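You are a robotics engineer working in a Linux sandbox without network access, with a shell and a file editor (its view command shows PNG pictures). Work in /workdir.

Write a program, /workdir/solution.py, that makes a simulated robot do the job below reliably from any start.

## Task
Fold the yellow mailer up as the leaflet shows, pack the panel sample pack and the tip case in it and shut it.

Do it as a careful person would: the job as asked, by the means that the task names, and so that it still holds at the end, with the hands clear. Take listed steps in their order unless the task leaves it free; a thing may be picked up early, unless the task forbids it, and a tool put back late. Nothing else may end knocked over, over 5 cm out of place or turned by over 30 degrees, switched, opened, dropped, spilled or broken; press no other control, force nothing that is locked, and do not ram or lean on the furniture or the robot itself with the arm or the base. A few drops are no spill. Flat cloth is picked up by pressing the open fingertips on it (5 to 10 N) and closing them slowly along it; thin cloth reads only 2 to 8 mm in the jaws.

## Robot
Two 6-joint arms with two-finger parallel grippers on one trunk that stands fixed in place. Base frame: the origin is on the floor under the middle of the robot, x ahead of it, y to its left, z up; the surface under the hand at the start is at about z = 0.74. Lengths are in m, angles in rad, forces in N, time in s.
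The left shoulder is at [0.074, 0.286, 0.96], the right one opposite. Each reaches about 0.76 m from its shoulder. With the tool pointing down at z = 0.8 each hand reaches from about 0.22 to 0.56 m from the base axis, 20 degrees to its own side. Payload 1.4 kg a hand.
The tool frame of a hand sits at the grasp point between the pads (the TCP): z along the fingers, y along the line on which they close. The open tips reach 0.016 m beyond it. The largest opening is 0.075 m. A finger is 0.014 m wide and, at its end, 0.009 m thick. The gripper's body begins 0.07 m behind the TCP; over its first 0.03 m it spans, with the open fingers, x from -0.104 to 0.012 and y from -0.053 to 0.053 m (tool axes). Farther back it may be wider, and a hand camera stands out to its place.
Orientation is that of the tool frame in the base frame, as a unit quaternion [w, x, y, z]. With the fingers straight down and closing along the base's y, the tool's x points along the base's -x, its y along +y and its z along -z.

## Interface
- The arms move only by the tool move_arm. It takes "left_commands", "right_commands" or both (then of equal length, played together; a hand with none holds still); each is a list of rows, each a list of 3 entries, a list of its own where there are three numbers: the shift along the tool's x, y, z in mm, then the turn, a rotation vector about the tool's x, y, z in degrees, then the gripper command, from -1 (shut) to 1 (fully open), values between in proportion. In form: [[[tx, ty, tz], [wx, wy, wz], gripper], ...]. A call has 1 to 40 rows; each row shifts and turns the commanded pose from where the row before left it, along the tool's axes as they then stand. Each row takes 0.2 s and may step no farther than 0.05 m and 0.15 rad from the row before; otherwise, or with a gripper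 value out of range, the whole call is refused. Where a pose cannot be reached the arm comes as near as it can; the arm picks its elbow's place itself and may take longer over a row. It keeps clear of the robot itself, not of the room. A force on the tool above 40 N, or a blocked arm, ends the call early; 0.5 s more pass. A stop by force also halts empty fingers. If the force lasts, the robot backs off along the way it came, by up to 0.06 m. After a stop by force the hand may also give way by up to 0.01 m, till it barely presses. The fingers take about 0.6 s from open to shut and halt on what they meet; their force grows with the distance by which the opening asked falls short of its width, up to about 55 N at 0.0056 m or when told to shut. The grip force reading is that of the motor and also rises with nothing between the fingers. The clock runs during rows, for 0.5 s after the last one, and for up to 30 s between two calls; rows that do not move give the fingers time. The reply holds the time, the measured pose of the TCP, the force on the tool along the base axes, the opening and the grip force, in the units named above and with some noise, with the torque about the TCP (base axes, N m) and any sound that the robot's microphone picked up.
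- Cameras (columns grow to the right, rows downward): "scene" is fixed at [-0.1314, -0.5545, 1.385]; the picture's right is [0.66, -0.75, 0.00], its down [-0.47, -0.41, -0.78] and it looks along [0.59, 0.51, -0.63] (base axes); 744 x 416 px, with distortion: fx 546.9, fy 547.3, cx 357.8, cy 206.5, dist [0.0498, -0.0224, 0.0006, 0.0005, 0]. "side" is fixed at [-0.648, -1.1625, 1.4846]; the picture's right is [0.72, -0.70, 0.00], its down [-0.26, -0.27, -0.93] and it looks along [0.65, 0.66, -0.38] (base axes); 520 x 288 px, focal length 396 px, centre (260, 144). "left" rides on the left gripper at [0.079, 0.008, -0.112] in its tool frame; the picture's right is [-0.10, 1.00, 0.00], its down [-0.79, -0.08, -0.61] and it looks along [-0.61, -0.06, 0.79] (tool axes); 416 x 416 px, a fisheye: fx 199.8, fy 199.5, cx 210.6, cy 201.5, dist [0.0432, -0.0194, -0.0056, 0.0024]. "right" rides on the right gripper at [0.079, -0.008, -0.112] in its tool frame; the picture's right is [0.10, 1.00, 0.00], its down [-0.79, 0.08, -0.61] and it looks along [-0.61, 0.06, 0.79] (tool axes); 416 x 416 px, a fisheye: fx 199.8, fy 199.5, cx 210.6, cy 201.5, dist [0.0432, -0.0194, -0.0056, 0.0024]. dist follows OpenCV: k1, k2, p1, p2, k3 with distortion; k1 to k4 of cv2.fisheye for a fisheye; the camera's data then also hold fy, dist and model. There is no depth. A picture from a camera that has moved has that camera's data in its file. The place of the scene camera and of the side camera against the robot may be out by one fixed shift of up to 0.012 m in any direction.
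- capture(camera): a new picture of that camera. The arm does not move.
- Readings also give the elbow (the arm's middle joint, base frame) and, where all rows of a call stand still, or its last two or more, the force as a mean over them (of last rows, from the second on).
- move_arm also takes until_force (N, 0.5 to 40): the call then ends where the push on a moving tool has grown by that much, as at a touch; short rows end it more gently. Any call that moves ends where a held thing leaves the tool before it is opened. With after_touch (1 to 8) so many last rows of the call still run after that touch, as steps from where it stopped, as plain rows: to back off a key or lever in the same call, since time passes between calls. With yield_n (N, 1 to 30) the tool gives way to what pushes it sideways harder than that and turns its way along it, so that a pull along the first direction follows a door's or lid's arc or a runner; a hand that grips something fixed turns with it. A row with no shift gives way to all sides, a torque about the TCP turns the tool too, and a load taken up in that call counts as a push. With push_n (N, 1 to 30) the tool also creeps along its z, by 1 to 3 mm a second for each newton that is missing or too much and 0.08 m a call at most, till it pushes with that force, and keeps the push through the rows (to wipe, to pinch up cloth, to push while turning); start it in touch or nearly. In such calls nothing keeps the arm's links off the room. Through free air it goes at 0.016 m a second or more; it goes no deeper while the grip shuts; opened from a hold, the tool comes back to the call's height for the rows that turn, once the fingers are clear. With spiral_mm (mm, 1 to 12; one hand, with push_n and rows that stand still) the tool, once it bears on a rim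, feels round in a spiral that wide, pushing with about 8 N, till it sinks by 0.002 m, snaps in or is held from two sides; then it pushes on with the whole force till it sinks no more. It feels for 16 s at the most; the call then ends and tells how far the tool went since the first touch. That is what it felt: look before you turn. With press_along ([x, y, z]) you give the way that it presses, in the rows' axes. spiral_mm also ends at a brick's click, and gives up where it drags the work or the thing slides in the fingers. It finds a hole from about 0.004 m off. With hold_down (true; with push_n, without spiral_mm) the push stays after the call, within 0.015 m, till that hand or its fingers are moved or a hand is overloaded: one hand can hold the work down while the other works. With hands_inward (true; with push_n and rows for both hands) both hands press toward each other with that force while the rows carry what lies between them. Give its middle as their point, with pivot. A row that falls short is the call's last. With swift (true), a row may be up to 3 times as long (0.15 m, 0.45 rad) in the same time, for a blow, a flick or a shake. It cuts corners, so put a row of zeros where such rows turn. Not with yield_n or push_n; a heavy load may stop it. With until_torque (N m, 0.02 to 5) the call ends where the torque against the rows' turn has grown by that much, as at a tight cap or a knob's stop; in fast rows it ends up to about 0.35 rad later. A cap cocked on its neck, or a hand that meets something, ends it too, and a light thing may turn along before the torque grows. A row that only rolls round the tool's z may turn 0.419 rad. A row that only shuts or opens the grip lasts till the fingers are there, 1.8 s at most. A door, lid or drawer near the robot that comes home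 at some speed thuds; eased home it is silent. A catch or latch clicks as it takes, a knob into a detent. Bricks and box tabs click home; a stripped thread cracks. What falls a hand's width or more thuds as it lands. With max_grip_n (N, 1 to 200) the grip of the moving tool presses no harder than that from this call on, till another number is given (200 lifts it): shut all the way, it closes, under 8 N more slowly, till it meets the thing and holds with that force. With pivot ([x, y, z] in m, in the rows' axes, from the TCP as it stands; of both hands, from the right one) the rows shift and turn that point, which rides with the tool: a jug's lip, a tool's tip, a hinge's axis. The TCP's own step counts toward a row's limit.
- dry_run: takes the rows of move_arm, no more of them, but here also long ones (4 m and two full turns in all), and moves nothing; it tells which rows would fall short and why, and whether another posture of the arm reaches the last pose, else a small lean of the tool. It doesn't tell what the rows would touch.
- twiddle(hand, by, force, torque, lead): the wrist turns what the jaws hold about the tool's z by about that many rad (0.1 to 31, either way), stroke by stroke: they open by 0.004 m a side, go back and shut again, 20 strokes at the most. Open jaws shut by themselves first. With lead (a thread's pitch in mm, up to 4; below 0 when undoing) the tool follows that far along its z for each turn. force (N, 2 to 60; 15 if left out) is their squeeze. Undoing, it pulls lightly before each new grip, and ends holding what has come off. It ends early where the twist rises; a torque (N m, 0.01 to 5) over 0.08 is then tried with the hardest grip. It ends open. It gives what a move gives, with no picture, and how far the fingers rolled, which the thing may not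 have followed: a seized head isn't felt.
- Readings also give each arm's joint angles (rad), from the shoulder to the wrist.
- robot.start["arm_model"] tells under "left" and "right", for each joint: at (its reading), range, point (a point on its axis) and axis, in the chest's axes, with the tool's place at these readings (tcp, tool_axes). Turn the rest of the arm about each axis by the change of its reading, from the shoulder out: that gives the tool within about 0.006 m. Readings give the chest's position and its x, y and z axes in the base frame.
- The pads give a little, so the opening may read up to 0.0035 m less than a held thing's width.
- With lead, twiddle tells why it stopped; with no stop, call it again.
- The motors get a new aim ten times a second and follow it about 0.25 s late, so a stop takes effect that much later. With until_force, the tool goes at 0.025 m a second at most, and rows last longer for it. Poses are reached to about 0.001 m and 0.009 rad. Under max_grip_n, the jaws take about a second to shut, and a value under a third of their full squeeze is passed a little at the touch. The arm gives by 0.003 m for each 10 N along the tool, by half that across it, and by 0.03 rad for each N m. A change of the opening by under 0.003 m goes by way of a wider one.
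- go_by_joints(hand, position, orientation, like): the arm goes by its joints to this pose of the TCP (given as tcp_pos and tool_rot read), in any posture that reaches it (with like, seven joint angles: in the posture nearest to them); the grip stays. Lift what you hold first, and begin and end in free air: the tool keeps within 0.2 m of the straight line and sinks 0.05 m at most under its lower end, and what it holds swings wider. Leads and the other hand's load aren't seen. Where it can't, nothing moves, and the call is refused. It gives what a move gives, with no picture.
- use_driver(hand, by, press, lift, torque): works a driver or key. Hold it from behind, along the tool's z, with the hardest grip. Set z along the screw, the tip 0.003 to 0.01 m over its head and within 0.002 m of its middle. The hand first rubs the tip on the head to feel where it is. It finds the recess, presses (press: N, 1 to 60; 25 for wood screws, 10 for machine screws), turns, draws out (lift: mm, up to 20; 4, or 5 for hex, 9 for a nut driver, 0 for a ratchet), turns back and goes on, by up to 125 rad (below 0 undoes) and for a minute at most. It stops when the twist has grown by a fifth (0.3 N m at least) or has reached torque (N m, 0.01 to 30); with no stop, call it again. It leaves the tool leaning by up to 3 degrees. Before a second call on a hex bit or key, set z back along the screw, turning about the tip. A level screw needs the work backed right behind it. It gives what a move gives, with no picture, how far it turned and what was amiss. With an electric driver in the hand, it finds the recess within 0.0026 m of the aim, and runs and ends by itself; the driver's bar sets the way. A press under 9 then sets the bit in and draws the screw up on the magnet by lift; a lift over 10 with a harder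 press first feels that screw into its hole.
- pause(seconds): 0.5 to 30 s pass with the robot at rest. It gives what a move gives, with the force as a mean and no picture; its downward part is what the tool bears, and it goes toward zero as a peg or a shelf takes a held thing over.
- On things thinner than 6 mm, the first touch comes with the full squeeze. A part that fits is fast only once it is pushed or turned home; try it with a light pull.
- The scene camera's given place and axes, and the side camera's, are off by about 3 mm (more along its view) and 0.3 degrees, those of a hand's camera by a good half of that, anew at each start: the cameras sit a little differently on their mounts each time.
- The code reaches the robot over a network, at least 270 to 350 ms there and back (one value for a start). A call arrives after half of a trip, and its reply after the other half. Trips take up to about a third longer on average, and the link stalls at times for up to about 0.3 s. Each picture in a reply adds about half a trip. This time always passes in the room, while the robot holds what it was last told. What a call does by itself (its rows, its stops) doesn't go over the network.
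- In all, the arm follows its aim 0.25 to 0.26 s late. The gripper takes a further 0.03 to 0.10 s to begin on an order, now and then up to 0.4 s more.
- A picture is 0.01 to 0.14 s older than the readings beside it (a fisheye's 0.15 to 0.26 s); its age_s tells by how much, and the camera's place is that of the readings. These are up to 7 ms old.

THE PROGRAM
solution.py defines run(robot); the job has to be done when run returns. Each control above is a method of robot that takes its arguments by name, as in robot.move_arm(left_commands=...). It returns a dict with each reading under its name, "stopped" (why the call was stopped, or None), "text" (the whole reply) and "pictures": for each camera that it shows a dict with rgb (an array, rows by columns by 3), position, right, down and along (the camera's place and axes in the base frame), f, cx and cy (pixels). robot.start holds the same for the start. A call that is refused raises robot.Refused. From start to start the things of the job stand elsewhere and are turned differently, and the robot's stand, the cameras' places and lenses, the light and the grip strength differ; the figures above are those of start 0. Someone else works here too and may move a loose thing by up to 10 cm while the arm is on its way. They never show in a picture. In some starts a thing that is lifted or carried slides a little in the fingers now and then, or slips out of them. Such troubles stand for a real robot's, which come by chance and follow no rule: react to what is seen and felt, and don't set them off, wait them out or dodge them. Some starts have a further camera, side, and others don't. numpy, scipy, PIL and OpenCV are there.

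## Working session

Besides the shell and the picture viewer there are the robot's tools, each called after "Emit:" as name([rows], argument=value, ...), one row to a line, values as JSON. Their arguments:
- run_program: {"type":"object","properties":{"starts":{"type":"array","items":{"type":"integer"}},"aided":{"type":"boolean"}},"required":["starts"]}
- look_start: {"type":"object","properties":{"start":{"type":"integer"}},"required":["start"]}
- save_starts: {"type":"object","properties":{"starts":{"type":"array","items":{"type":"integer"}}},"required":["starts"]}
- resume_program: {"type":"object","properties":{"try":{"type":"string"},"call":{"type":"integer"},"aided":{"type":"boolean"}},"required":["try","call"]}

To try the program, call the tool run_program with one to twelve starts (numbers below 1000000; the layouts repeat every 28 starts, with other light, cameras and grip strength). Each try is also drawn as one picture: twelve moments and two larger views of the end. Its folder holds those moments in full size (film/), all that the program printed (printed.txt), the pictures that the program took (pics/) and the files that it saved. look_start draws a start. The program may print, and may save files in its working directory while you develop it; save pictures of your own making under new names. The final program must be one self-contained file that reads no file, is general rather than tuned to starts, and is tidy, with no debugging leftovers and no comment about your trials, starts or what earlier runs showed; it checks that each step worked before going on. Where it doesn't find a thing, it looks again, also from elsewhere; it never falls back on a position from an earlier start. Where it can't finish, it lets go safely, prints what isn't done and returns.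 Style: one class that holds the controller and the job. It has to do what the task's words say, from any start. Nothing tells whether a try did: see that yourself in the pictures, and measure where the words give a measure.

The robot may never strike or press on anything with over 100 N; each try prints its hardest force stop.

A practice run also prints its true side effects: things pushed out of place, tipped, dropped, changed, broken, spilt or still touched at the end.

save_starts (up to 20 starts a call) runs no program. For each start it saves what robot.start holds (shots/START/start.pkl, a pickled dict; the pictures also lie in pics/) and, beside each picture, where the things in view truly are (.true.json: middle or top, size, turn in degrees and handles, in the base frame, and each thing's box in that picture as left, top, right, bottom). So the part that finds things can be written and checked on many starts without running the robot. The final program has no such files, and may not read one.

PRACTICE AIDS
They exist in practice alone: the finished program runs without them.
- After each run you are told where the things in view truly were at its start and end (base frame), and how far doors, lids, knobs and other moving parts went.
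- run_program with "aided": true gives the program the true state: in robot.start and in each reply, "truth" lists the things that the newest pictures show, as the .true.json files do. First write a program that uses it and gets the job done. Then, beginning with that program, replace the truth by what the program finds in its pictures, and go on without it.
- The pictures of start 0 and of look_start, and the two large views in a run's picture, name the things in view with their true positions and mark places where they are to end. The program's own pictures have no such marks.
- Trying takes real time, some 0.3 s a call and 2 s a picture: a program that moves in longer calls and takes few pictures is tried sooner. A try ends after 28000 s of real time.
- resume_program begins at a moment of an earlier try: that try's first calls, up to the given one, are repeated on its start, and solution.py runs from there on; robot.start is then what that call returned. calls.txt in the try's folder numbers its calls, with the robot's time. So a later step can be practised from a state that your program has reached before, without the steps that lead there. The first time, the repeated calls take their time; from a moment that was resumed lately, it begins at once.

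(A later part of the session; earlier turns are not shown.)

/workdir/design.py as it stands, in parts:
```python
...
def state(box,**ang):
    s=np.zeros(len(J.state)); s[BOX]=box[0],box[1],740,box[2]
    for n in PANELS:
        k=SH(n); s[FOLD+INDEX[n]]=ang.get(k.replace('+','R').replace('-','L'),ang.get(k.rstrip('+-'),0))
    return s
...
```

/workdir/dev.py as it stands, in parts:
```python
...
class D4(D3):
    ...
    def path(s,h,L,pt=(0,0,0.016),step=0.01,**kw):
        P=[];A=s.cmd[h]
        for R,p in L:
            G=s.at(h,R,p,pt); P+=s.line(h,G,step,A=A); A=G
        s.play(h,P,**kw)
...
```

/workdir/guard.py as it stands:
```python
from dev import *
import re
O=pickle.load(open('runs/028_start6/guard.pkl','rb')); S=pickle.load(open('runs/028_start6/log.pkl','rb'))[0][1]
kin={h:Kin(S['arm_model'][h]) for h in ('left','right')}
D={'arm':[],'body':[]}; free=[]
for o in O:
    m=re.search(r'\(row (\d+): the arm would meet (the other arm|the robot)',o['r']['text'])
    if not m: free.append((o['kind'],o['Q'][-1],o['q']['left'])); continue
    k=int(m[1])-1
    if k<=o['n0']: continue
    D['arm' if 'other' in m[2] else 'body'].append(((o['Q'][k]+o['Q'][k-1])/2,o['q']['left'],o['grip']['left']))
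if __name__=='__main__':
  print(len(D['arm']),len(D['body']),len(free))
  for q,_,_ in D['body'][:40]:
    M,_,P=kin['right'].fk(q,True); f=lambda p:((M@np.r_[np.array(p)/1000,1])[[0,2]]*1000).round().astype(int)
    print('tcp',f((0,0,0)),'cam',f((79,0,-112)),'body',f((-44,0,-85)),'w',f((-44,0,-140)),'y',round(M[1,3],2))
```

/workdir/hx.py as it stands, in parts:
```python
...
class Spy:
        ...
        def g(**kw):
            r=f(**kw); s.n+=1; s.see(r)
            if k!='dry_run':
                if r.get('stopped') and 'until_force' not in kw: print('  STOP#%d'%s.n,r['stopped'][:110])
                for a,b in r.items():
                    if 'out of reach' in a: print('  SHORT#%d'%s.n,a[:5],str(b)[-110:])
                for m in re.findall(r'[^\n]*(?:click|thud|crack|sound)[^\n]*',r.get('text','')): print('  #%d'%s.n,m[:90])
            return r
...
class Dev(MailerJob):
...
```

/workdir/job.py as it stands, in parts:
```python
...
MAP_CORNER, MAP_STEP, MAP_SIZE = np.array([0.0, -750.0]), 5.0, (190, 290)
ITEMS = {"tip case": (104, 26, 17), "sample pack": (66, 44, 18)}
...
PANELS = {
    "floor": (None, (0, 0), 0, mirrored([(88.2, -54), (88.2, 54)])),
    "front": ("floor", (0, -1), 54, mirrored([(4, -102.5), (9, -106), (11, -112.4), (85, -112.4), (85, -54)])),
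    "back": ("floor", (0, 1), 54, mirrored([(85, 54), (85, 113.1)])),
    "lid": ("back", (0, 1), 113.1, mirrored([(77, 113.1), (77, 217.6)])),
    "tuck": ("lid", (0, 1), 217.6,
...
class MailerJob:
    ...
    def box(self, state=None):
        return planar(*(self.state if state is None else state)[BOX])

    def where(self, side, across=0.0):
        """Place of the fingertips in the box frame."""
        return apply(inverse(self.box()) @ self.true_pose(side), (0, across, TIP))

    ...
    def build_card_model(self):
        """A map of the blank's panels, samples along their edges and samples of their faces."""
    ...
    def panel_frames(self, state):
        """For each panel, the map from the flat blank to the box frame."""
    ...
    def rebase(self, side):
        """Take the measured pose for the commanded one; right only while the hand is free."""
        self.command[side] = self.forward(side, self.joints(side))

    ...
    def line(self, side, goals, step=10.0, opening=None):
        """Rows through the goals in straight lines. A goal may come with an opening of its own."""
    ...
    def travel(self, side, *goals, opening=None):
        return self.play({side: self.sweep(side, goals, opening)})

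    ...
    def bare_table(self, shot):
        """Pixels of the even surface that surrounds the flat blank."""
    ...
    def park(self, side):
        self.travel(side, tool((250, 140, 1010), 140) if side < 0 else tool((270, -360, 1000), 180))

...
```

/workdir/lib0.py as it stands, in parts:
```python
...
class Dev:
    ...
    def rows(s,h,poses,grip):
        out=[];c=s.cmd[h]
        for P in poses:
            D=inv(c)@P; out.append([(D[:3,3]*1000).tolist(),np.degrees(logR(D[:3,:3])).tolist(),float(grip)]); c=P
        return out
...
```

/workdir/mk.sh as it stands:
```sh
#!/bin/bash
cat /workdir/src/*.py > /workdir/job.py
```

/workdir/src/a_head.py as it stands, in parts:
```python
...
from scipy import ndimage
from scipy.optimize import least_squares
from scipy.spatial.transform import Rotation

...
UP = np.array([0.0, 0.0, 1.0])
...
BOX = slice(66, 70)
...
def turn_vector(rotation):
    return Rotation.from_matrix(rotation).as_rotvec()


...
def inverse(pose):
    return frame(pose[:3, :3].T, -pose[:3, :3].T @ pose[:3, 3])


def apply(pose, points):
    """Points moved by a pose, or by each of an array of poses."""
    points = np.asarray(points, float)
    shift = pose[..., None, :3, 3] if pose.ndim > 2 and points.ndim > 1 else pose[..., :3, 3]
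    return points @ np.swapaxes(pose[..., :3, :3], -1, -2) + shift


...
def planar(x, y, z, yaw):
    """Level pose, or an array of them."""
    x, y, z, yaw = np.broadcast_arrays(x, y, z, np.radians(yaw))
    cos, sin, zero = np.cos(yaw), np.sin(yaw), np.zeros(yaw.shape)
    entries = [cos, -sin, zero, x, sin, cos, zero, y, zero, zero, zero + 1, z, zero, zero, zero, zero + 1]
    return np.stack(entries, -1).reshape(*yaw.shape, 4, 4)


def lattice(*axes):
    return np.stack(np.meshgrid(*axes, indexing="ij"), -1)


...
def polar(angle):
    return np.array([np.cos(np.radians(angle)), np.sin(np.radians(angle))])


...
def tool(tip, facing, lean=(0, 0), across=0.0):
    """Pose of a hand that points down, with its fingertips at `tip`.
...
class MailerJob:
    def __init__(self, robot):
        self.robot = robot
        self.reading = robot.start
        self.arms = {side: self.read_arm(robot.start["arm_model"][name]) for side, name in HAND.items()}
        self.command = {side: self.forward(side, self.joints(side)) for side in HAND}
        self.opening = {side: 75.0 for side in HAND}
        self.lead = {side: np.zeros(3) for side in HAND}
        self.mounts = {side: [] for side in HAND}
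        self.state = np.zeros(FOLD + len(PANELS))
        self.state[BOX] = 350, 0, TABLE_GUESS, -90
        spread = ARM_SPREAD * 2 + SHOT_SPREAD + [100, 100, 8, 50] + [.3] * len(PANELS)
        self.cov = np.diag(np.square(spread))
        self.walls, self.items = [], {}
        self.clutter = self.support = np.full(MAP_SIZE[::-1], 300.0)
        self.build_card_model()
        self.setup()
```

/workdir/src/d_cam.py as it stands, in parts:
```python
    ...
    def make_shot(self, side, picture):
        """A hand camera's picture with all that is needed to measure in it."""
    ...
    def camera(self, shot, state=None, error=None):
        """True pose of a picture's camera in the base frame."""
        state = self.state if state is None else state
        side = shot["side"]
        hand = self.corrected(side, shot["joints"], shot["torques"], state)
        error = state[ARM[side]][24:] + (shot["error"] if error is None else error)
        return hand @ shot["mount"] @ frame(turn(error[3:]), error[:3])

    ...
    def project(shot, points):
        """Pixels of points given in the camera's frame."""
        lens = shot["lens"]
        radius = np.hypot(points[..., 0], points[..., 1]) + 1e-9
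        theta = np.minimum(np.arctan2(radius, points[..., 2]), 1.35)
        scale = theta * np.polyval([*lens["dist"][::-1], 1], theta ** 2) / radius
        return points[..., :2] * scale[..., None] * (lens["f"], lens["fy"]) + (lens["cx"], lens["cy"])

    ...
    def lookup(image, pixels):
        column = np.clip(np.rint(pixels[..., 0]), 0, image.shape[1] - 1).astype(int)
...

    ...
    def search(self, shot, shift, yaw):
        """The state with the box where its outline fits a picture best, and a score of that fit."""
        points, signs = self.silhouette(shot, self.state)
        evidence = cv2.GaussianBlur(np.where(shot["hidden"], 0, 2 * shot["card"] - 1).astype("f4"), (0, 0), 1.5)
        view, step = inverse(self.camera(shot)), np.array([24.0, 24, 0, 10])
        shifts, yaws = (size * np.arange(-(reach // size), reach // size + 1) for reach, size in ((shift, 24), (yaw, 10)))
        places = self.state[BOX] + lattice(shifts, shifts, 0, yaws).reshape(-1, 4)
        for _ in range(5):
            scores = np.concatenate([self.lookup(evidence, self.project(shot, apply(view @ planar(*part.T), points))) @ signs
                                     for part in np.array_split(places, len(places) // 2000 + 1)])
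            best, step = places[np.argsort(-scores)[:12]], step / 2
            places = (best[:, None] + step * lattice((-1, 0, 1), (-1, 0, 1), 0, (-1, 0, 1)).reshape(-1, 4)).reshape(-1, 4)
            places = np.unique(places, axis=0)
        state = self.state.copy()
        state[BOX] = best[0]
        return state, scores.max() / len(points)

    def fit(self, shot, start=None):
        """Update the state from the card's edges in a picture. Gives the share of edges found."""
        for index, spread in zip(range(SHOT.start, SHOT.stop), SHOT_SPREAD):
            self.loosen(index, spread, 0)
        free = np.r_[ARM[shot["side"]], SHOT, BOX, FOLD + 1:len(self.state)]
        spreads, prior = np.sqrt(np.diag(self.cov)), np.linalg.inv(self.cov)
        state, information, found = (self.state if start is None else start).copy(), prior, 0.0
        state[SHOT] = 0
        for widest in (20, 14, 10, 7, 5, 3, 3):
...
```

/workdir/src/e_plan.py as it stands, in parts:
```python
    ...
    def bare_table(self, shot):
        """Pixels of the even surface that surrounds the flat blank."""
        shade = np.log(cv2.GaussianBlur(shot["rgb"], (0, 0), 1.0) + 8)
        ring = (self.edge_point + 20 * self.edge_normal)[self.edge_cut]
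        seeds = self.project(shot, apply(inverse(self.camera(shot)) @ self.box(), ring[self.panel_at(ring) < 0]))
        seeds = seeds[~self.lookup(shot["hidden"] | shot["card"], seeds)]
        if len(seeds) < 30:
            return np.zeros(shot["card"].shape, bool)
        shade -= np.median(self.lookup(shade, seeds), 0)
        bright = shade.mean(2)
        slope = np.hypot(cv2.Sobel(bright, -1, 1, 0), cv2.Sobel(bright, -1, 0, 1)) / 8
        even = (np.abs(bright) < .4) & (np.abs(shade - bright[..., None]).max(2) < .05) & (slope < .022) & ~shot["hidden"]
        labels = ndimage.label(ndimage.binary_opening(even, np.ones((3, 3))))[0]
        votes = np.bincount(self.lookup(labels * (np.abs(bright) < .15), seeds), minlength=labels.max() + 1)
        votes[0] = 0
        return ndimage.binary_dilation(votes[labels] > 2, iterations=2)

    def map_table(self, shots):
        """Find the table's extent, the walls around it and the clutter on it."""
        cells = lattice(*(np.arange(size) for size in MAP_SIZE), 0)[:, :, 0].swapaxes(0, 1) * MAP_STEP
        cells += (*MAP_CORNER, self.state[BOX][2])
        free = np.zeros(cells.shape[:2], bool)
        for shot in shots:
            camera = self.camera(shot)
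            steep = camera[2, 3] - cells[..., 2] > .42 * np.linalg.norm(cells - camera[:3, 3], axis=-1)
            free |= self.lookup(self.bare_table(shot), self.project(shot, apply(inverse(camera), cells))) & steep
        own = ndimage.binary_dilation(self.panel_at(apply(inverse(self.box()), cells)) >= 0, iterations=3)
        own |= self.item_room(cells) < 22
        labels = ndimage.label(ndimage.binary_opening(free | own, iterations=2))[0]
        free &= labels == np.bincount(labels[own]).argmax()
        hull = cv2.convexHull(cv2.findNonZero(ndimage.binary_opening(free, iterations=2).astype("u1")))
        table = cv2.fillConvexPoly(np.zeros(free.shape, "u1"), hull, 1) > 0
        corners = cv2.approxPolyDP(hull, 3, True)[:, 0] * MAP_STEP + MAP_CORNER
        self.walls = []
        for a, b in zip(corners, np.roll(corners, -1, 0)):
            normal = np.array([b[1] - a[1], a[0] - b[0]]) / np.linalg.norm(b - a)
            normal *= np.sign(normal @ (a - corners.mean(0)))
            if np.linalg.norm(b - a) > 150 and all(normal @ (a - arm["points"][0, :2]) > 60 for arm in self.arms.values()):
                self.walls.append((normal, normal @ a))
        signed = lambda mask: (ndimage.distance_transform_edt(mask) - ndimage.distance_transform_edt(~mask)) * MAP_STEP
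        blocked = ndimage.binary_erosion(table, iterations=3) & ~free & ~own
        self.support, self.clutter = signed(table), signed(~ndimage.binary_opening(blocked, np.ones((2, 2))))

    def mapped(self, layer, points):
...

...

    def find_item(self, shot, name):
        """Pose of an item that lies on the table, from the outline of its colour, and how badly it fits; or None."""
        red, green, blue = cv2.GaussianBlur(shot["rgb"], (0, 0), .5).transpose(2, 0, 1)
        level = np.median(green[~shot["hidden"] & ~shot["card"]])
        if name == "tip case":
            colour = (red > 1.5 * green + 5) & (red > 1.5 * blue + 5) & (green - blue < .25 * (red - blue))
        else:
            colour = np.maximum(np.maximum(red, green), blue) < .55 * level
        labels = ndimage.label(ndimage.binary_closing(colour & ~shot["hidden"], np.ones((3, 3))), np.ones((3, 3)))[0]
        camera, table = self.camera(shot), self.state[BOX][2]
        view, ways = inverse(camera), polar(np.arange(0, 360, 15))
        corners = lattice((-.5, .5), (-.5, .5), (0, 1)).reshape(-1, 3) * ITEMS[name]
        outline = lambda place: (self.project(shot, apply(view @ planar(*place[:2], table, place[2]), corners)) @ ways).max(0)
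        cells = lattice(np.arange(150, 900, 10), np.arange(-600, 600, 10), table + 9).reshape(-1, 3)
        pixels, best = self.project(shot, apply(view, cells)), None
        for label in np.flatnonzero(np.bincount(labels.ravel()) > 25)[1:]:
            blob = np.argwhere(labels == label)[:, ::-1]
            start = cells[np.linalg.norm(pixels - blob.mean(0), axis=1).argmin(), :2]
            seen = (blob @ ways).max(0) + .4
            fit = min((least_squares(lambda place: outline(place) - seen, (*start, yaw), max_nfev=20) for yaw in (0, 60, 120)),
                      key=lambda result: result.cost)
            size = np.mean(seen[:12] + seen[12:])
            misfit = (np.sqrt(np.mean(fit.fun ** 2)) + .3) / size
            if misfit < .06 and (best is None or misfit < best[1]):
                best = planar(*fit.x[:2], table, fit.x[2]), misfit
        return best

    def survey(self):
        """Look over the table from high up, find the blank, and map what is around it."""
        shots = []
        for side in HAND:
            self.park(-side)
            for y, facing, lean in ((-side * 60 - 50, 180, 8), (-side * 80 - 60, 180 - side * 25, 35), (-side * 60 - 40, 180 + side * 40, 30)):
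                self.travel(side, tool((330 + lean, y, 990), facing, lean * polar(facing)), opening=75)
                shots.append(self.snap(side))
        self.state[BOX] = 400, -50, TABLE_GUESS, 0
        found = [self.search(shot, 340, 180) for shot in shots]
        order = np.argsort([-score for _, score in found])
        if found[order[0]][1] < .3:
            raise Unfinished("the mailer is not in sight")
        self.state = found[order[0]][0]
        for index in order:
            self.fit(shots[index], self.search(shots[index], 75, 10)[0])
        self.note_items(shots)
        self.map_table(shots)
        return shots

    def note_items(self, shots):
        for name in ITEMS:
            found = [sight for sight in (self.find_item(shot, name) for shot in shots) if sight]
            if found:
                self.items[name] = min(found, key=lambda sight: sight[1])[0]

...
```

```bash
cd /workdir; cat > mv.py <<'E'
"map views: mv.py RUN mark"
from hx import *
def load(path,mark):
    m=pickle.load(open(path+'/marks.pkl','rb'))[mark]; d=Dev.__new__(Dev); d.__dict__.update(copy.deepcopy(m['d'])); d.build_card_model(); d.m=m; d.robot=types.SimpleNamespace(ang=m['ang'],things=m['things'],n=m['n']); return d
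def draw(d,boxes=(),k=2):
    im=np.zeros(d.clutter.shape+(3,),'u1'); im[d.support>0]=(90,120,100); im[d.clutter<0]=(200,200,200); im=cv2.resize(im,None,fx=k,fy=k,interpolation=0)
    px=lambda q:np.int32(((np.asarray(q)[...,:2]-MAP_CORNER)/MAP_STEP+.5)*k)
    for n,o in d.walls: t=np.array([-n[1],n[0]]); cv2.line(im,px(n*o+t*2000),px(n*o-t*2000),(255,0,255))
    for nm,P in d.items.items(): cv2.fillPoly(im,[px(apply(P,np.array([(1,1,0),(-1,1,0),(-1,-1,0),(1,-1,0)])*ITEMS[nm]/2))],(255,0,0) if nm[0]=='t' else (0,0,255))
    for st,col in ((d.state,(255,220,0)),*boxes):
        F=d.panel_frames(st)
        for i,pn in enumerate(PANELS.values()): cv2.polylines(im,[px(apply(d.box(st)@F[i],np.c_[pn[3],np.zeros(len(pn[3]))]))],True,col)
    cv2.line(im,px((165,-440)),px((165,440)),(0,255,255))
    return np.ascontiguousarray(im.transpose(1,0,2)[::-1,::-1])
def tile(T,n=3):
    while len(T)%n: T.append(T[0]*0)
    cv2.imwrite('v/a.png',np.vstack([np.hstack(T[i:i+n]) for i in range(0,len(T),n)])[...,::-1])
if __name__=='__main__':
    T=[]
    for mark in sys.argv[2:]:
      for p in sorted(glob.glob(f'runs/{sys.argv[1]}*')):
        d=load(p,mark); T.append(draw(d)); o=p[5:]+' '+mark
        for nm,P in d.items.items():
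            t=d.m['things']['tip case' if nm[0]=='t' else 'panel sample pack']; g=getattr(d,'gauge',np.zeros(4))
            o+=f" {nm} {P[:2,3]+g[:2]-np.array(t['centre'][:2])*1000} {(np.degrees(np.arctan2(P[1,0],P[0,0]))-t['yaw']+90)%180-90:.0f}"
        print(o,[(round(np.degrees(np.arctan2(n[1],n[0]))),round(v)) for n,v in d.walls])
    tile(T)
E
python3 mv.py 077 survey cal
```

```text
077_start19 survey [(-76, 793), (-33, 896), (3, 887), (91, 392)]
077_start2 survey tip case [-5.2  3.8] -0 sample pack [-7.3  0.9] -3 [(-27, 787), (45, 412)]
077_start23 survey tip case [-0.2 -0.7] -0 sample pack [-2.5 -1. ] -3 [(-124, 382), (-29, 776), (44, 462)]
077_start19 cal sample pack [-2.4 -0.9] -3 [(-32, 899), (2, 892), (90, 410), (-77, 799)]
077_start2 cal tip case [ 1.6 -0.2] -0 sample pack [ 0.6 -1.6] 4 [(-24, 792), (44, 409)]
077_start23 cal tip case [2.2 0. ] -0 sample pack [ 1.5 -0.8] -3 [(-117, 482), (-30, 776), (44, 463)]
```

View /workdir/v/a.png

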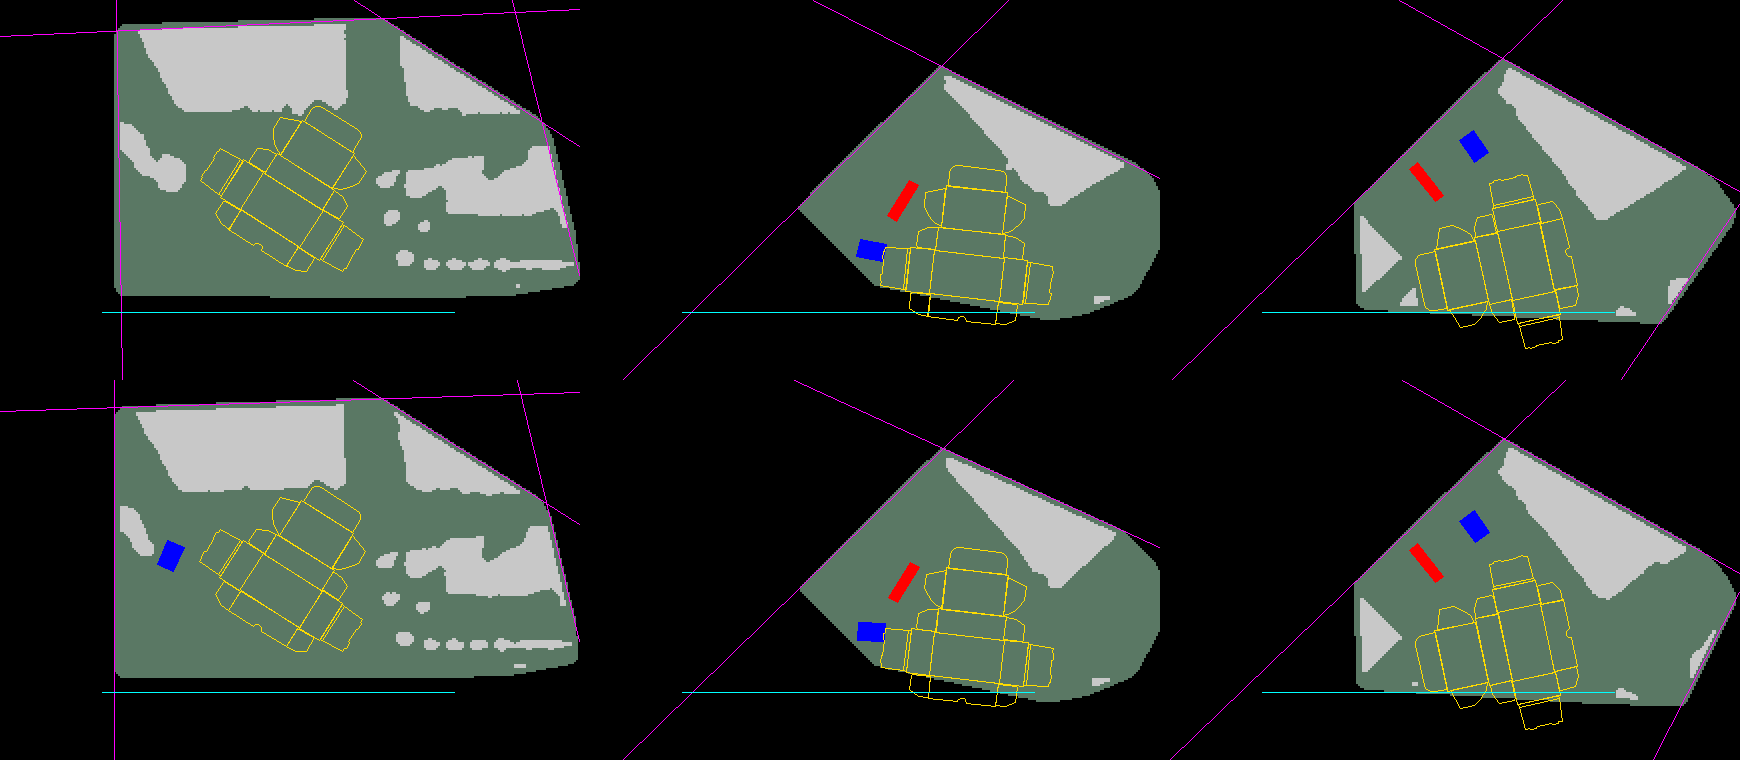

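```bash
cd /workdir; cat > m2.py <<'E'
from mv import *
def shots(p,d):
    out=[]
    for s in pickle.load(open(p+'/shots.pkl','rb')):
        d.reading=s['reading']; sh=MailerJob.make_shot(d,s['side'],s['p']); sh['log']=s; out.append(sh)
    return out
if __name__=='__main__':
  T=[]
  for p in ('runs/077_start19','runs/077_start23'):
    d=load(p,'cal')
    for sh in shots(p,d)[:6]:
        im=sh['rgb'].astype('u1').copy()
        for m,c in ((d.bare_table(sh),(0,255,0)),(sh['hidden'],(0,0,255))): cv2.drawContours(im,cv2.findContours(m.astype('u1'),cv2.RETR_LIST,1)[0],-1,c)
        T.append(im)
  tile(T,4)
E
python3 m2.py
```

```text
(no output)
```

View /workdir/v/a.png

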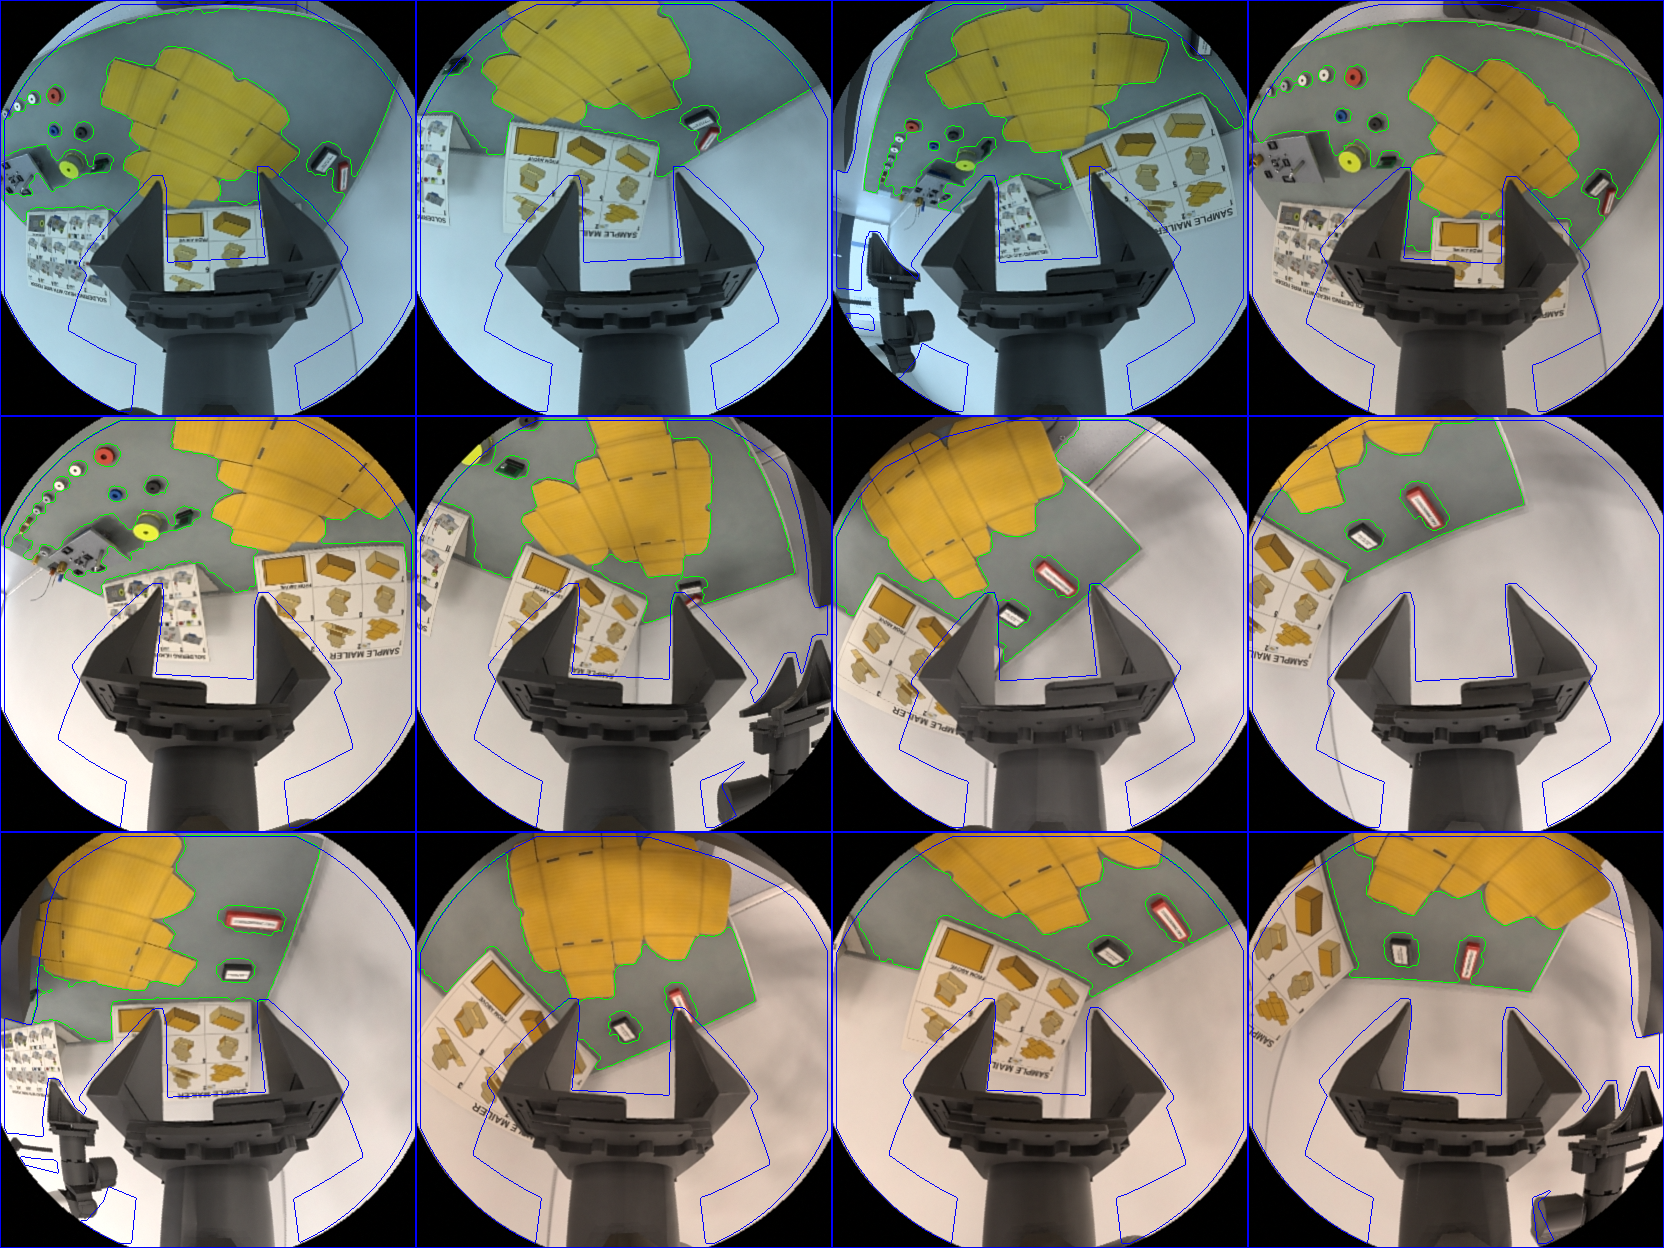

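```bash
cd /workdir; python3 - <<'E'
s=open('src/e_plan.py').read()
a=s.index('    def find_item('); b=s.index('    def survey(')
s=s[:a]+'''    def item_colours(self, shot, name):
        """Pixels in the colour of an item's case, and pixels as bright as its label."""
        red, green, blue = (shot["rgb"] / self.table_colour[shot["side"]]).transpose(2, 0, 1)
        if name == "tip case":
            case = (red > 1.5 * green + .05) & (green - blue < .25 * (red - blue))
        else:
            case = np.maximum(np.maximum(red, green), blue) < .62
        return case & ~shot["hidden"], (blue > 1.2) & ~case

    def find_item(self, shot, name, near=None):
        """Pose of an item that lies on the table (near a pose, if given) and a score of up to 1; or None."""
        case, label = self.item_colours(shot, name)
        maps = [cv2.GaussianBlur(np.where(shot["hidden"], 0, 2 * mask - 1).astype("f4"), (0, 0), .7) for mask in (case, label, case | label)]
        maps = [cv2.resize(image, None, fx=3, fy=3) for image in maps]
        camera, table, (length, width, height) = self.camera(shot), self.state[BOX][2], ITEMS[name]
        along = np.linspace(-.42, .42, 7)
        rim = np.vstack([lattice(along * length, (-width / 2, width / 2), 0).reshape(-1, 3),
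                         lattice((-length / 2, length / 2), along[1::2] * width, 0).reshape(-1, 3)])
        outward = np.trunc(rim / (length / 2, width / 2, 1))
        middle = lattice(along * length * .8, (-.22 * width, .22 * width), height).reshape(-1, 3)

        def score(places):
            poses = planar(*places.T)
            sample = lambda image, points: self.lookup(image, 3 * self.project(shot, apply(inverse(camera), points)) + 1)
            feet = apply(poses, rim)
            facing = ((camera[:3, 3] - feet) * (apply(poses, rim + outward) - feet)).sum(-1) > 0
            edge = np.where(facing, 0, height)[..., None] * UP
            border = sum(sample(maps[2], apply(poses, rim - gap * outward) + edge)
                         - sample(maps[2], apply(poses, rim + gap * outward) + edge) for gap in (1.2, 3.5))
            sides = (sample(maps[0], feet + UP * height / 2) * facing).sum(1) / np.maximum(facing.sum(1), 1)
            return .5 * border.mean(1) / 4 + .25 * sides + .25 * sample(maps[1], apply(poses, middle)).mean(1)

        cells = lattice(np.arange(150, 900, 12), np.arange(-600, 600, 12), table).reshape(-1, 3)
        cells = cells[(self.mapped(self.support, cells) > -20) & (camera[2, 3] - table > .35 * np.linalg.norm(cells - camera[:3, 3], axis=1))]
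        if near is not None:
            cells = cells[np.linalg.norm(cells - near[:3, 3], axis=1) < 150]
        reach = ndimage.binary_dilation(ndimage.binary_opening(case, np.ones((2, 2))), iterations=20)
        pixels = self.project(shot, apply(inverse(camera), cells + UP * height))
        cells = cells[self.lookup(reach & (case | label) & ~shot["hidden"], pixels)]
        if len(cells) == 0:
            return None
        places = (np.c_[cells, 0 * cells[:, 0]][:, None] + lattice(0, 0, 0, np.arange(0, 180, 15)).reshape(-1, 4)).reshape(-1, 4)
        place, best = self.refine(score, places, np.array([12.0, 12, 0, 15]))
        return (planar(*place), best) if best > .45 else None

'''+s[b:]
s=s.replace('''        shade -= np.median(self.lookup(shade, seeds), 0)
''','''        self.table_colour.setdefault(shot["side"], np.median(self.lookup(shot["rgb"], seeds), 0))
        shade -= np.median(self.lookup(shade, seeds), 0)
''')
s=s.replace("votes[labels] > 2,","votes[labels] > .12 * votes.max(),")
s=s.replace('''        free = np.zeros(cells.shape[:2], bool)
''','''        bare, looks = np.zeros((2, *cells.shape[:2]))
''').replace('''            free |= self.lookup(self.bare_table(shot), self.project(shot, apply(inverse(camera), cells))) & steep
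''','''            pixels = self.project(shot, apply(inverse(camera), cells))
            bare += self.lookup(self.bare_table(shot), pixels) & steep
            looks += ~self.lookup(shot["hidden"], pixels) & steep
        free = bare > .3 * looks
''')
s=s.replace('''            for y, facing, lean in ((-side * 60 - 50, 180, 8), (-side * 80 - 60, 180 - side * 25, 35), (-side * 60 - 40, 180 + side * 40, 30)):
                self.travel(side, tool((330 + lean, y, 990), facing, lean * polar(facing)), opening=75)
''','''            for x, y, facing in ((310, 70, 130), (335, 10, 205), (380, -60, 165))[::-side]:
                self.travel(side, tool((x, y - 250 * (side > 0), 985), facing, 5 * polar(facing)), opening=75)
''')
s=s.replace('''        self.note_items(shots)
        self.map_table(shots)
        return shots
''','''        self.map_table(shots)
        return shots
''').replace("self.items[name] = min(found","self.items[name] = max(found")
open('src/e_plan.py','w').write(s)
s=open('src/d_cam.py').read()
a=s.index('        view, step = inverse(self.camera(shot)), np.array([24.0'); b=s.index('    def fit(')
s=s[:a]+'''        view, state = inverse(self.camera(shot)), self.state.copy()
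        shifts, yaws = (size * np.arange(-(reach // size), reach // size + 1) for reach, size in ((shift, 24), (yaw, 10)))
        score = lambda places: self.lookup(evidence, self.project(shot, apply(view @ planar(*places.T), points))) @ signs
        state[BOX], best = self.refine(score, state[BOX] + lattice(shifts, shifts, 0, yaws).reshape(-1, 4), np.array([24.0, 24, 0, 10]))
        return state, best / len(points)

    @staticmethod
    def refine(score, places, step):
        """From a coarse grid of places (x, y, z, yaw), close in on the one that scores best."""
        for _ in range(6):
            scores = np.concatenate([score(part) for part in np.array_split(places, len(places) // 2000 + 1)])
            best, step = places[np.argsort(-scores)[:12]], step / 2
            places = best[:, None] + step * lattice((-1, 0, 1), (-1, 0, 1), 0, (-1, 0, 1)).reshape(-1, 4)
            places = np.unique(places.reshape(-1, 4), axis=0)
        return best[0], scores.max()

'''+s[b:]
open('src/d_cam.py','w').write(s)
s=open('src/a_head.py').read()
s=s.replace("self.walls, self.items = [], {}","self.walls, self.items, self.table_colour = [], {}, {}").replace("from scipy.optimize import least_squares\n","")
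open('src/a_head.py','w').write(s)
E
./mk.sh; cat > m3.py <<'E'
from m2 import *
T=[]
for p in sorted(glob.glob('runs/077*')):
    d=load(p,'cal'); d.table_colour={}; d.items={}; S=shots(p,d); d.map_table(S); print(p)
    for nm in ITEMS:
        t=d.m['things']['tip case' if nm[0]=='t' else 'panel sample pack']; o=''; t0=time.time()
        for sh in S:
            r=d.find_item(sh,nm)
            o+=' -' if r is None else ' %.2f(%.0f,%.0f,%.0f)'%(r[1],*(r[0][:2,3]+d.gauge[:2]-np.array(t['centre'][:2])*1000),(np.degrees(np.arctan2(r[0][1,0],r[0][0,0]))-t['yaw']+90)%180-90)
        print(nm,o,'%.1fs'%(time.time()-t0))
    d.note_items(S); d.map_table(S); T.append(draw(d))
tile(T)
E
python3 m3.py
```

```text
runs/077_start19
tip case  0.53(-1,-0,-0) 0.61(-0,-2,-0) - 0.49(-0,-0,0) 0.54(-252,-712,83) - - - 0.52(46,56,53) - - - - - - - - - - - 2.7s
sample pack  0.62(-1,-2,-1) 0.62(-1,-3,-2) 0.48(-67,-800,-56) 0.55(-4,-2,3) 0.45(-46,-776,-45) 0.51(-0,-1,-6) - - - - - - - 0.67(-4,0,-1) - - - - - - 2.2s
runs/077_start2
tip case  0.76(-2,0,-2) 0.79(0,2,-0) 0.72(0,-1,0) 0.79(1,-1,-1) 0.83(2,-1,0) 0.82(1,-1,0) - 0.79(1,-2,1) - - 0.71(-1,2,0) 0.53(3,-1,2) - 0.77(-0,0,1) - 2.8s
sample pack  0.67(-2,1,-5) - 0.74(1,4,-2) 0.53(-1,-0,-0) - 0.61(-3,1,-5) 0.69(-2,2,-8) - - 0.53(-3,3,3) - - - - 0.51(229,-380,43) 0.8s
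runs/077_start23
tip case  0.72(1,-3,-1) 0.73(-0,-2,-0) 0.75(1,0,-1) - 0.75(2,-1,0) 0.67(1,-2,-1) 0.64(3,-0,2) 0.78(2,-2,0) 0.71(1,3,-0) 0.54(1,-1,2) - 0.52(1,-0,0) 0.76(-1,0,0) 0.71(-1,1,-1) - - - - - 0.9s
sample pack  0.64(0,-3,-1) 0.71(-2,-2,-2) 0.63(0,0,2) 0.65(-1,-4,-2) 0.67(-1,-3,-1) 0.56(-3,-3,7) - 0.69(0,-3,-1) 0.71(-3,-1,-1) 0.58(-3,-7,4) 0.56(0,-2,-5) 0.68(-3,-0,-1) 0.48(-4,0,10) 0.65(-3,1,-0) - - - - - 0.9s
```

```bash
cd /workdir; cat > m4.py <<'E'
from m2 import *
T=[]
for p,ks in (('runs/077_start2',(0,4,5,9)),('runs/077_start23',(5,8)),('runs/077_start19',(0,13))):
    d=load(p,'cal'); d.table_colour={}; d.items={}; S=shots(p,d); d.map_table(S)
    t=d.m['things']['panel sample pack']; P=planar(*(np.array(t['centre'][:2])*1000-d.gauge[:2]),d.state[BOX][2],t['yaw'])
    for k in ks:
        sh=S[k]; c=d.project(sh,apply(inverse(d.camera(sh))@P,(0,0,9))); case,lab=d.item_colours(sh,'sample pack')
        cut=lambda im:cv2.resize(cv2.getRectSubPix(im.astype('u1'),(70,70),tuple(map(float,c))),(280,280),interpolation=0)
        T+=[cut(sh['rgb']),cut(np.dstack([case*255,lab*255,sh['hidden']*255]))]
tile(T,6)
E
python3 m4.py
```

```text
(no output)
```

View /workdir/v/a.png

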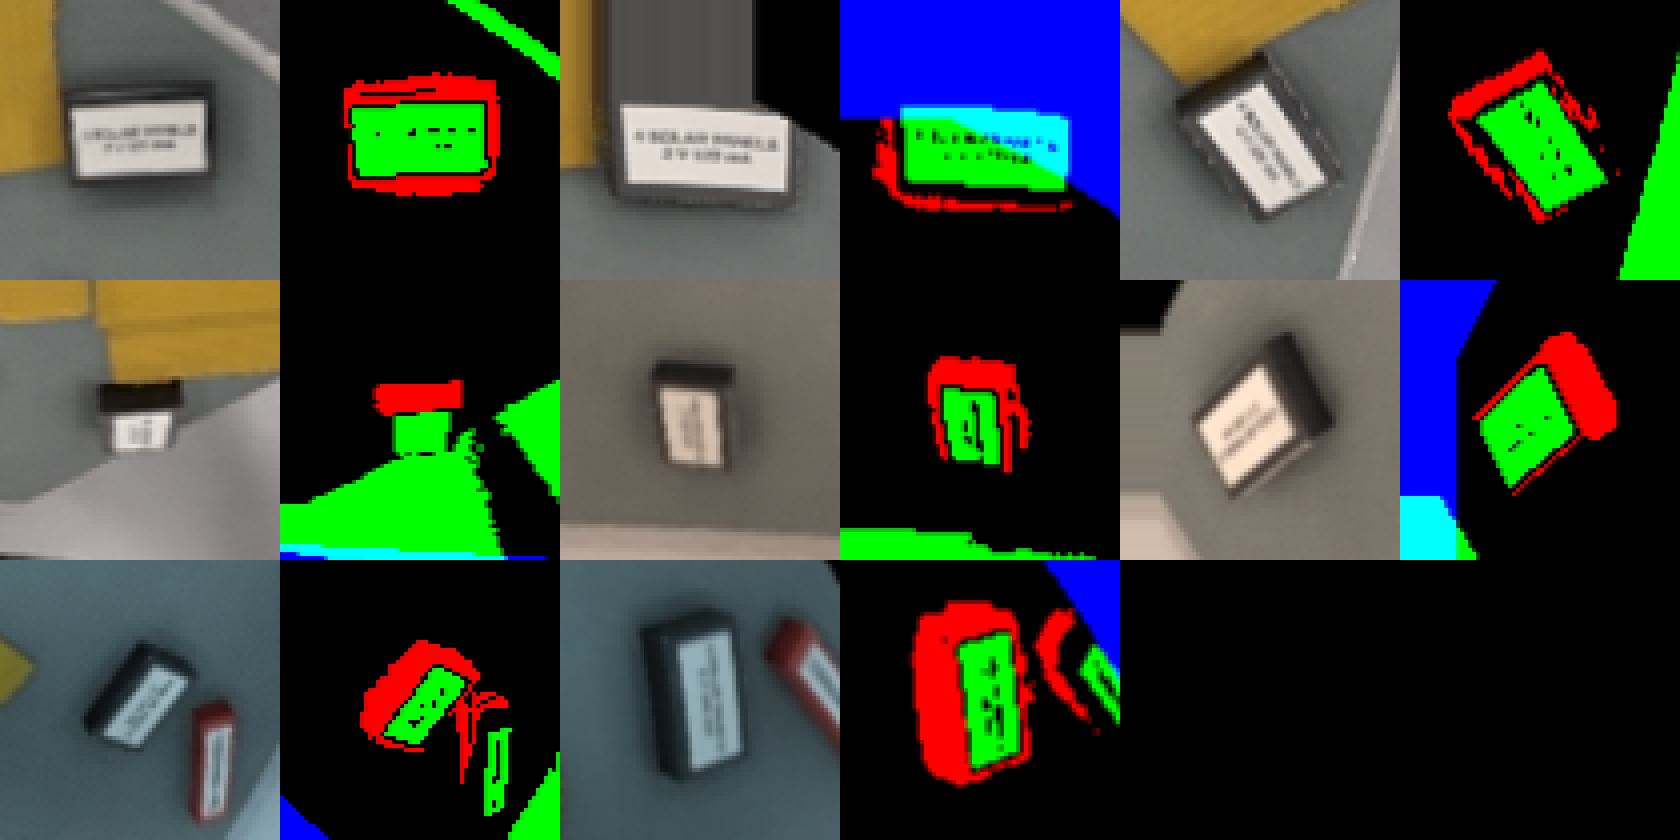

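```bash
cd /workdir; cat > m5.py <<'E'
from m2 import *
for nm,key in (('sample pack','panel sample pack'),('tip case','tip case')):
  for p in ('runs/077_start2','runs/077_start23'):
    d=load(p,'cal'); S=shots(p,d); t=d.m['things'][key]; P=planar(*(np.array(t['centre'][:2])*1000-d.gauge[:2]),d.state[BOX][2],t['yaw']); o=nm
    for sh in S[:6]:
        G=lattice(np.arange(-60,60,.5),np.arange(-30,30,.5),ITEMS[nm][2])[:,:,0]; uv=d.project(sh,apply(inverse(d.camera(sh))@P,G)).astype('f4')
        if d.lookup(sh['hidden'],uv).any(): continue
        b=cv2.remap(sh['rgb'][...,2],uv[...,0],uv[...,1],1); m=ndimage.binary_fill_holes(b>(np.percentile(b,92)+np.percentile(b,8))/2); l=ndimage.label(m)[0]; m=l==np.bincount(l[m]).argmax()
        o+=' %.1fx%.1f'%(np.median(m.sum(0)[m.any(0)])/2,np.median(m.sum(1)[m.any(1)])/2)+str(G[m].mean(0)[:2])
    print(o)
E
python3 m5.py
```

```text
sample pack 56.0x31.0[0.6 2.5] 56.5x31.0[0.  0.1] 56.5x30.5[-0.5  0.5] 56.5x30.5[0.3 0.4]
sample pack 56.5x31.0[-2.5 -0.9] 56.5x31.0[-0.6  0.7] 57.0x31.0[-1.9 -2.5] 57.0x31.0[-0.5 -1.8] 57.0x30.5[-1.7 -2.1]
tip case 87.5x18.5[ 0.1 -1. ] 89.5x20.0[-1.1  0.3] 88.5x18.5[-0.3  0.8] 88.0x18.5[-0.9 -0. ] 88.5x18.5[0.1 0.5]
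tip case 88.5x20.5[-3.2 -2.4] 89.0x19.5[-3.6 -1. ] 88.5x20.5[-0.1 -0. ] 88.5x18.5[-0.2 -1.4] 88.0x19.0[-0.5 -2.2]
```

```bash
cd /workdir; python3 - <<'E'
s=open('src/e_plan.py').read()
a=s.index('    def item_colours('); b=s.index('    def survey(')
s=s[:a]+'''    def item_colours(self, shot, name):
        """Pixels in the colour of an item's case, and how much each pixel looks like its white label (-1 to 1)."""
        red, green, blue = (shot["rgb"] / self.table_colour[shot["side"]]).transpose(2, 0, 1)
        reddish = (red > 1.4 * green + .05) & (green - blue < .3 * (red - blue))
        case = reddish if name == "tip case" else (np.maximum(red, green) < .75) & ~reddish
        return case & ~shot["hidden"], np.clip((blue - 1.15) / .35, -1, 1) * ~shot["hidden"]

    def find_item(self, shot, name, near=None):
        """Pose of an item that lies on the table (near a pose, if given) and a score of up to 1; or None."""
        case, white = self.item_colours(shot, name)
        fine = [cv2.resize(image.astype("f4"), None, fx=4, fy=4) for image in (2 * case - 1, white)]
        camera, table, size = self.camera(shot), self.state[BOX][2], np.array(ITEMS[name])
        along = np.linspace(-.8, .8, 7)
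        rim = np.vstack([lattice(along, (-1, 1), 0).reshape(-1, 3), lattice((-1, 1), along[::2], 0).reshape(-1, 3)])
        outward, border = np.trunc(rim), (rim * (.425, .35, 0) + UP) * size

        def score(places):
            poses = inverse(camera) @ planar(*places.T)
            sample = lambda image, points: self.lookup(image, 4 * self.project(shot, apply(poses, points)) + 1.5)
            crisp = sum(sample(fine[1], border - gap * outward) - sample(fine[1], border + gap * outward) for gap in (1.5, 3.5))
            flanks = (rim + UP) * size / 2
            facing = (apply(poses, flanks) * (apply(poses, flanks + outward) - apply(poses, flanks))).sum(-1) < 0
            coloured = (sample(fine[0], flanks) * facing).sum(1) / np.maximum(facing.sum(1), 1)
            return .8 * crisp.mean(1) / 4 + .2 * coloured

        cells = lattice(np.arange(150, 900, 7), np.arange(-600, 600, 7), table).reshape(-1, 3)
        cells = cells[(self.mapped(self.support, cells) > -20) & (camera[2, 3] - table > .35 * np.linalg.norm(cells - camera[:3, 3], axis=1))]
        if near is not None:
            cells = cells[np.linalg.norm(cells - near[:3, 3], axis=1) < 150]
        likely = ndimage.binary_dilation(case, iterations=30) & (cv2.blur(white, (3, 3)) > 0)
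        cells = cells[self.lookup(likely, self.project(shot, apply(inverse(camera), cells + UP * size[2])))]
        if len(cells) == 0:
            return None
        places = (np.c_[cells, 0 * cells[:, 0]][:, None] + lattice(0, 0, 0, np.arange(0, 180, 12)).reshape(-1, 4)).reshape(-1, 4)
        place, best = self.refine(score, places, np.array([7.0, 7, 0, 12]))
        return (planar(*place), best) if best > .4 else None

'''+s[b:]
open('src/e_plan.py','w').write(s)
E
./mk.sh; python3 m3.py; cat guard2.py | head -40
```

```text
runs/077_start19
tip case  0.74(-1,-1,-0) 0.65(0,-1,-0) - 0.62(-2,-1,1) - - - - - - - - - 0.53(-2,-0,-0) - - - - - - 2.5s
sample pack  0.81(-1,-0,-0) 0.77(-0,-1,-0) - 0.71(-1,-0,2) - 0.61(1,-2,1) - - - - 0.44(-2,-7,1) - - 0.90(-2,0,0) - - - - - - 5.7s
runs/077_start2
tip case  0.88(-2,0,-1) 0.91(1,1,0) 0.85(0,-1,-0) 0.89(0,-1,-0) 0.93(1,-1,0) 0.91(0,-1,-0) - 0.84(1,-1,0) - - 0.81(1,1,0) 0.51(2,-0,0) 0.40(-0,1,0) 0.82(-0,0,0) - 0.6s
sample pack  0.97(-2,1,0) - 0.96(-0,0,-0) 0.96(-0,-0,-0) - 0.84(1,-0,1) 0.90(-1,1,-0) - - 0.74(-0,-4,1) - - - - 0.44(229,-383,42) 1.3s
runs/077_start23
tip case  0.81(0,-2,-0) 0.83(-1,-2,-1) 0.84(-0,0,0) 0.40(-1,-3,-0) 0.88(2,-1,0) 0.82(1,-2,-0) 0.60(1,-2,2) 0.91(2,-1,-0) 0.88(2,2,0) 0.58(-0,-3,2) - 0.49(0,-1,-1) 0.89(-1,-0,0) 0.80(-1,0,-0) - - - - - 0.6s
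sample pack  0.80(0,-4,0) 0.86(-1,-2,-0) 0.85(-1,1,2) 0.83(0,-3,-0) 0.83(1,-2,-0) 0.82(-0,-3,-0) 0.46(3,-7,-16) 0.89(1,-2,-0) 0.91(1,0,-2) 0.70(-3,-4,5) 0.75(-0,-5,-3) 0.81(-2,-2,-0) 0.84(-3,0,-0) 0.81(-2,-0,-0) - - - - - 1.5s
from guard import *
from scipy.optimize import least_squares
A=[(kin['right'].fk(q),kin['left'].fk(ql),g) for q,ql,g in D['arm']]
MR=np.array([a[0] for a in A]); ML=np.array([a[1] for a in A]); g=np.array([a[2] for a in A])
d=np.linalg.norm(MR[:,:3,3]-ML[:,:3,3],axis=1)*1000
print('tcp dist pct',np.percentile(d,[0,5,25,50,75,95,100]), 'closed',np.sort(d[g<0])[:12],'open',np.sort(d[g>0])[:12])
FR=np.array([kin['right'].fk(q) for k,q,ql in free if k=='arm']); FL=np.array([kin['left'].fk(ql) for k,q,ql in free if k=='arm'])
print('free',np.sort(np.linalg.norm(FR[:,:3,3]-FL[:,:3,3],axis=1)*1000))
def dist(x,MR,ML,soft=1.0):
    S=x.reshape(-1,4); C=np.c_[S[:,:3]/1000,np.ones(len(S))]
    a=np.einsum('nij,kj->nki',MR,C)[...,:3]; b=np.einsum('nij,kj->nki',ML,C*[1,1,1,1])[...,:3]
    dd=np.linalg.norm(a[:,:,None]-b[:,None],axis=-1)*1000-S[:,3][:,None]-S[:,3][None]
    dd=dd.reshape(len(a),-1); m=dd.min(1); return m-soft*np.log(np.exp(-(dd-m[:,None])/soft).sum(1))
x0=np.array([(0,0,0,25),(-20,0,-40,40),(-44,0,-90,60),(-75,0,-80,45),(79,0,-112,35),(-44,0,-150,45),(-44,0,-200,45),(-20,35,-70,30),(-20,-35,-70,30)],float).ravel()
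for s in (5,2,.5):
    r=least_squares(lambda x:np.r_[dist(x,MR,ML,s),np.minimum(dist(x,FR,FL,s),0),(x-x0)*.03],x0 if s==5 else r.x,loss='soft_l1',f_scale=2)
print(r.x.reshape(-1,4)); e=dist(r.x,MR,ML,.5); print(np.percentile(e,[0,5,25,50,75,95,100]),e[g<0].mean(),e[g>0].mean())
```

```bash
cd /workdir; sed -i 's/if best > .4 else None/if best > .5 else None/' src/e_plan.py; ./mk.sh; cat > solution.py <<'E'
import sys; sys.path.insert(0,'/workdir')
from hx import *
def run(robot):
  d=Dev(robot); d.park(-1); d.travel(1,tool((380,-200,900),180),opening=40); d.rebase(1); out=[]
  for y in (-120,-330):
   for f,l in ((180,(0,0)),(180,(30,0)),(270,(0,0)),(270,(0,-30)),(270,(25,0)),(90,(0,30)),(180,(-30,0))):
    for z in (745,775,810,850,900):
      P=[tool((x,y,z),f,l) for x in np.arange(390,110,-7.5)]; c=d.command[1]; rows=[]
      for p in P: s=inverse(c)@p; c=p; rows.append([s[:3,3].tolist(),np.degrees(turn_vector(s[:3,:3])).tolist(),0.07])
      r=robot.dry_run(right_commands=rows); out.append((y,f,l,z,P,r['text']))
  pickle.dump(out,open('dry.pkl','wb')); print(out[0][-1][:900])
E
```

```text
(no output)
```

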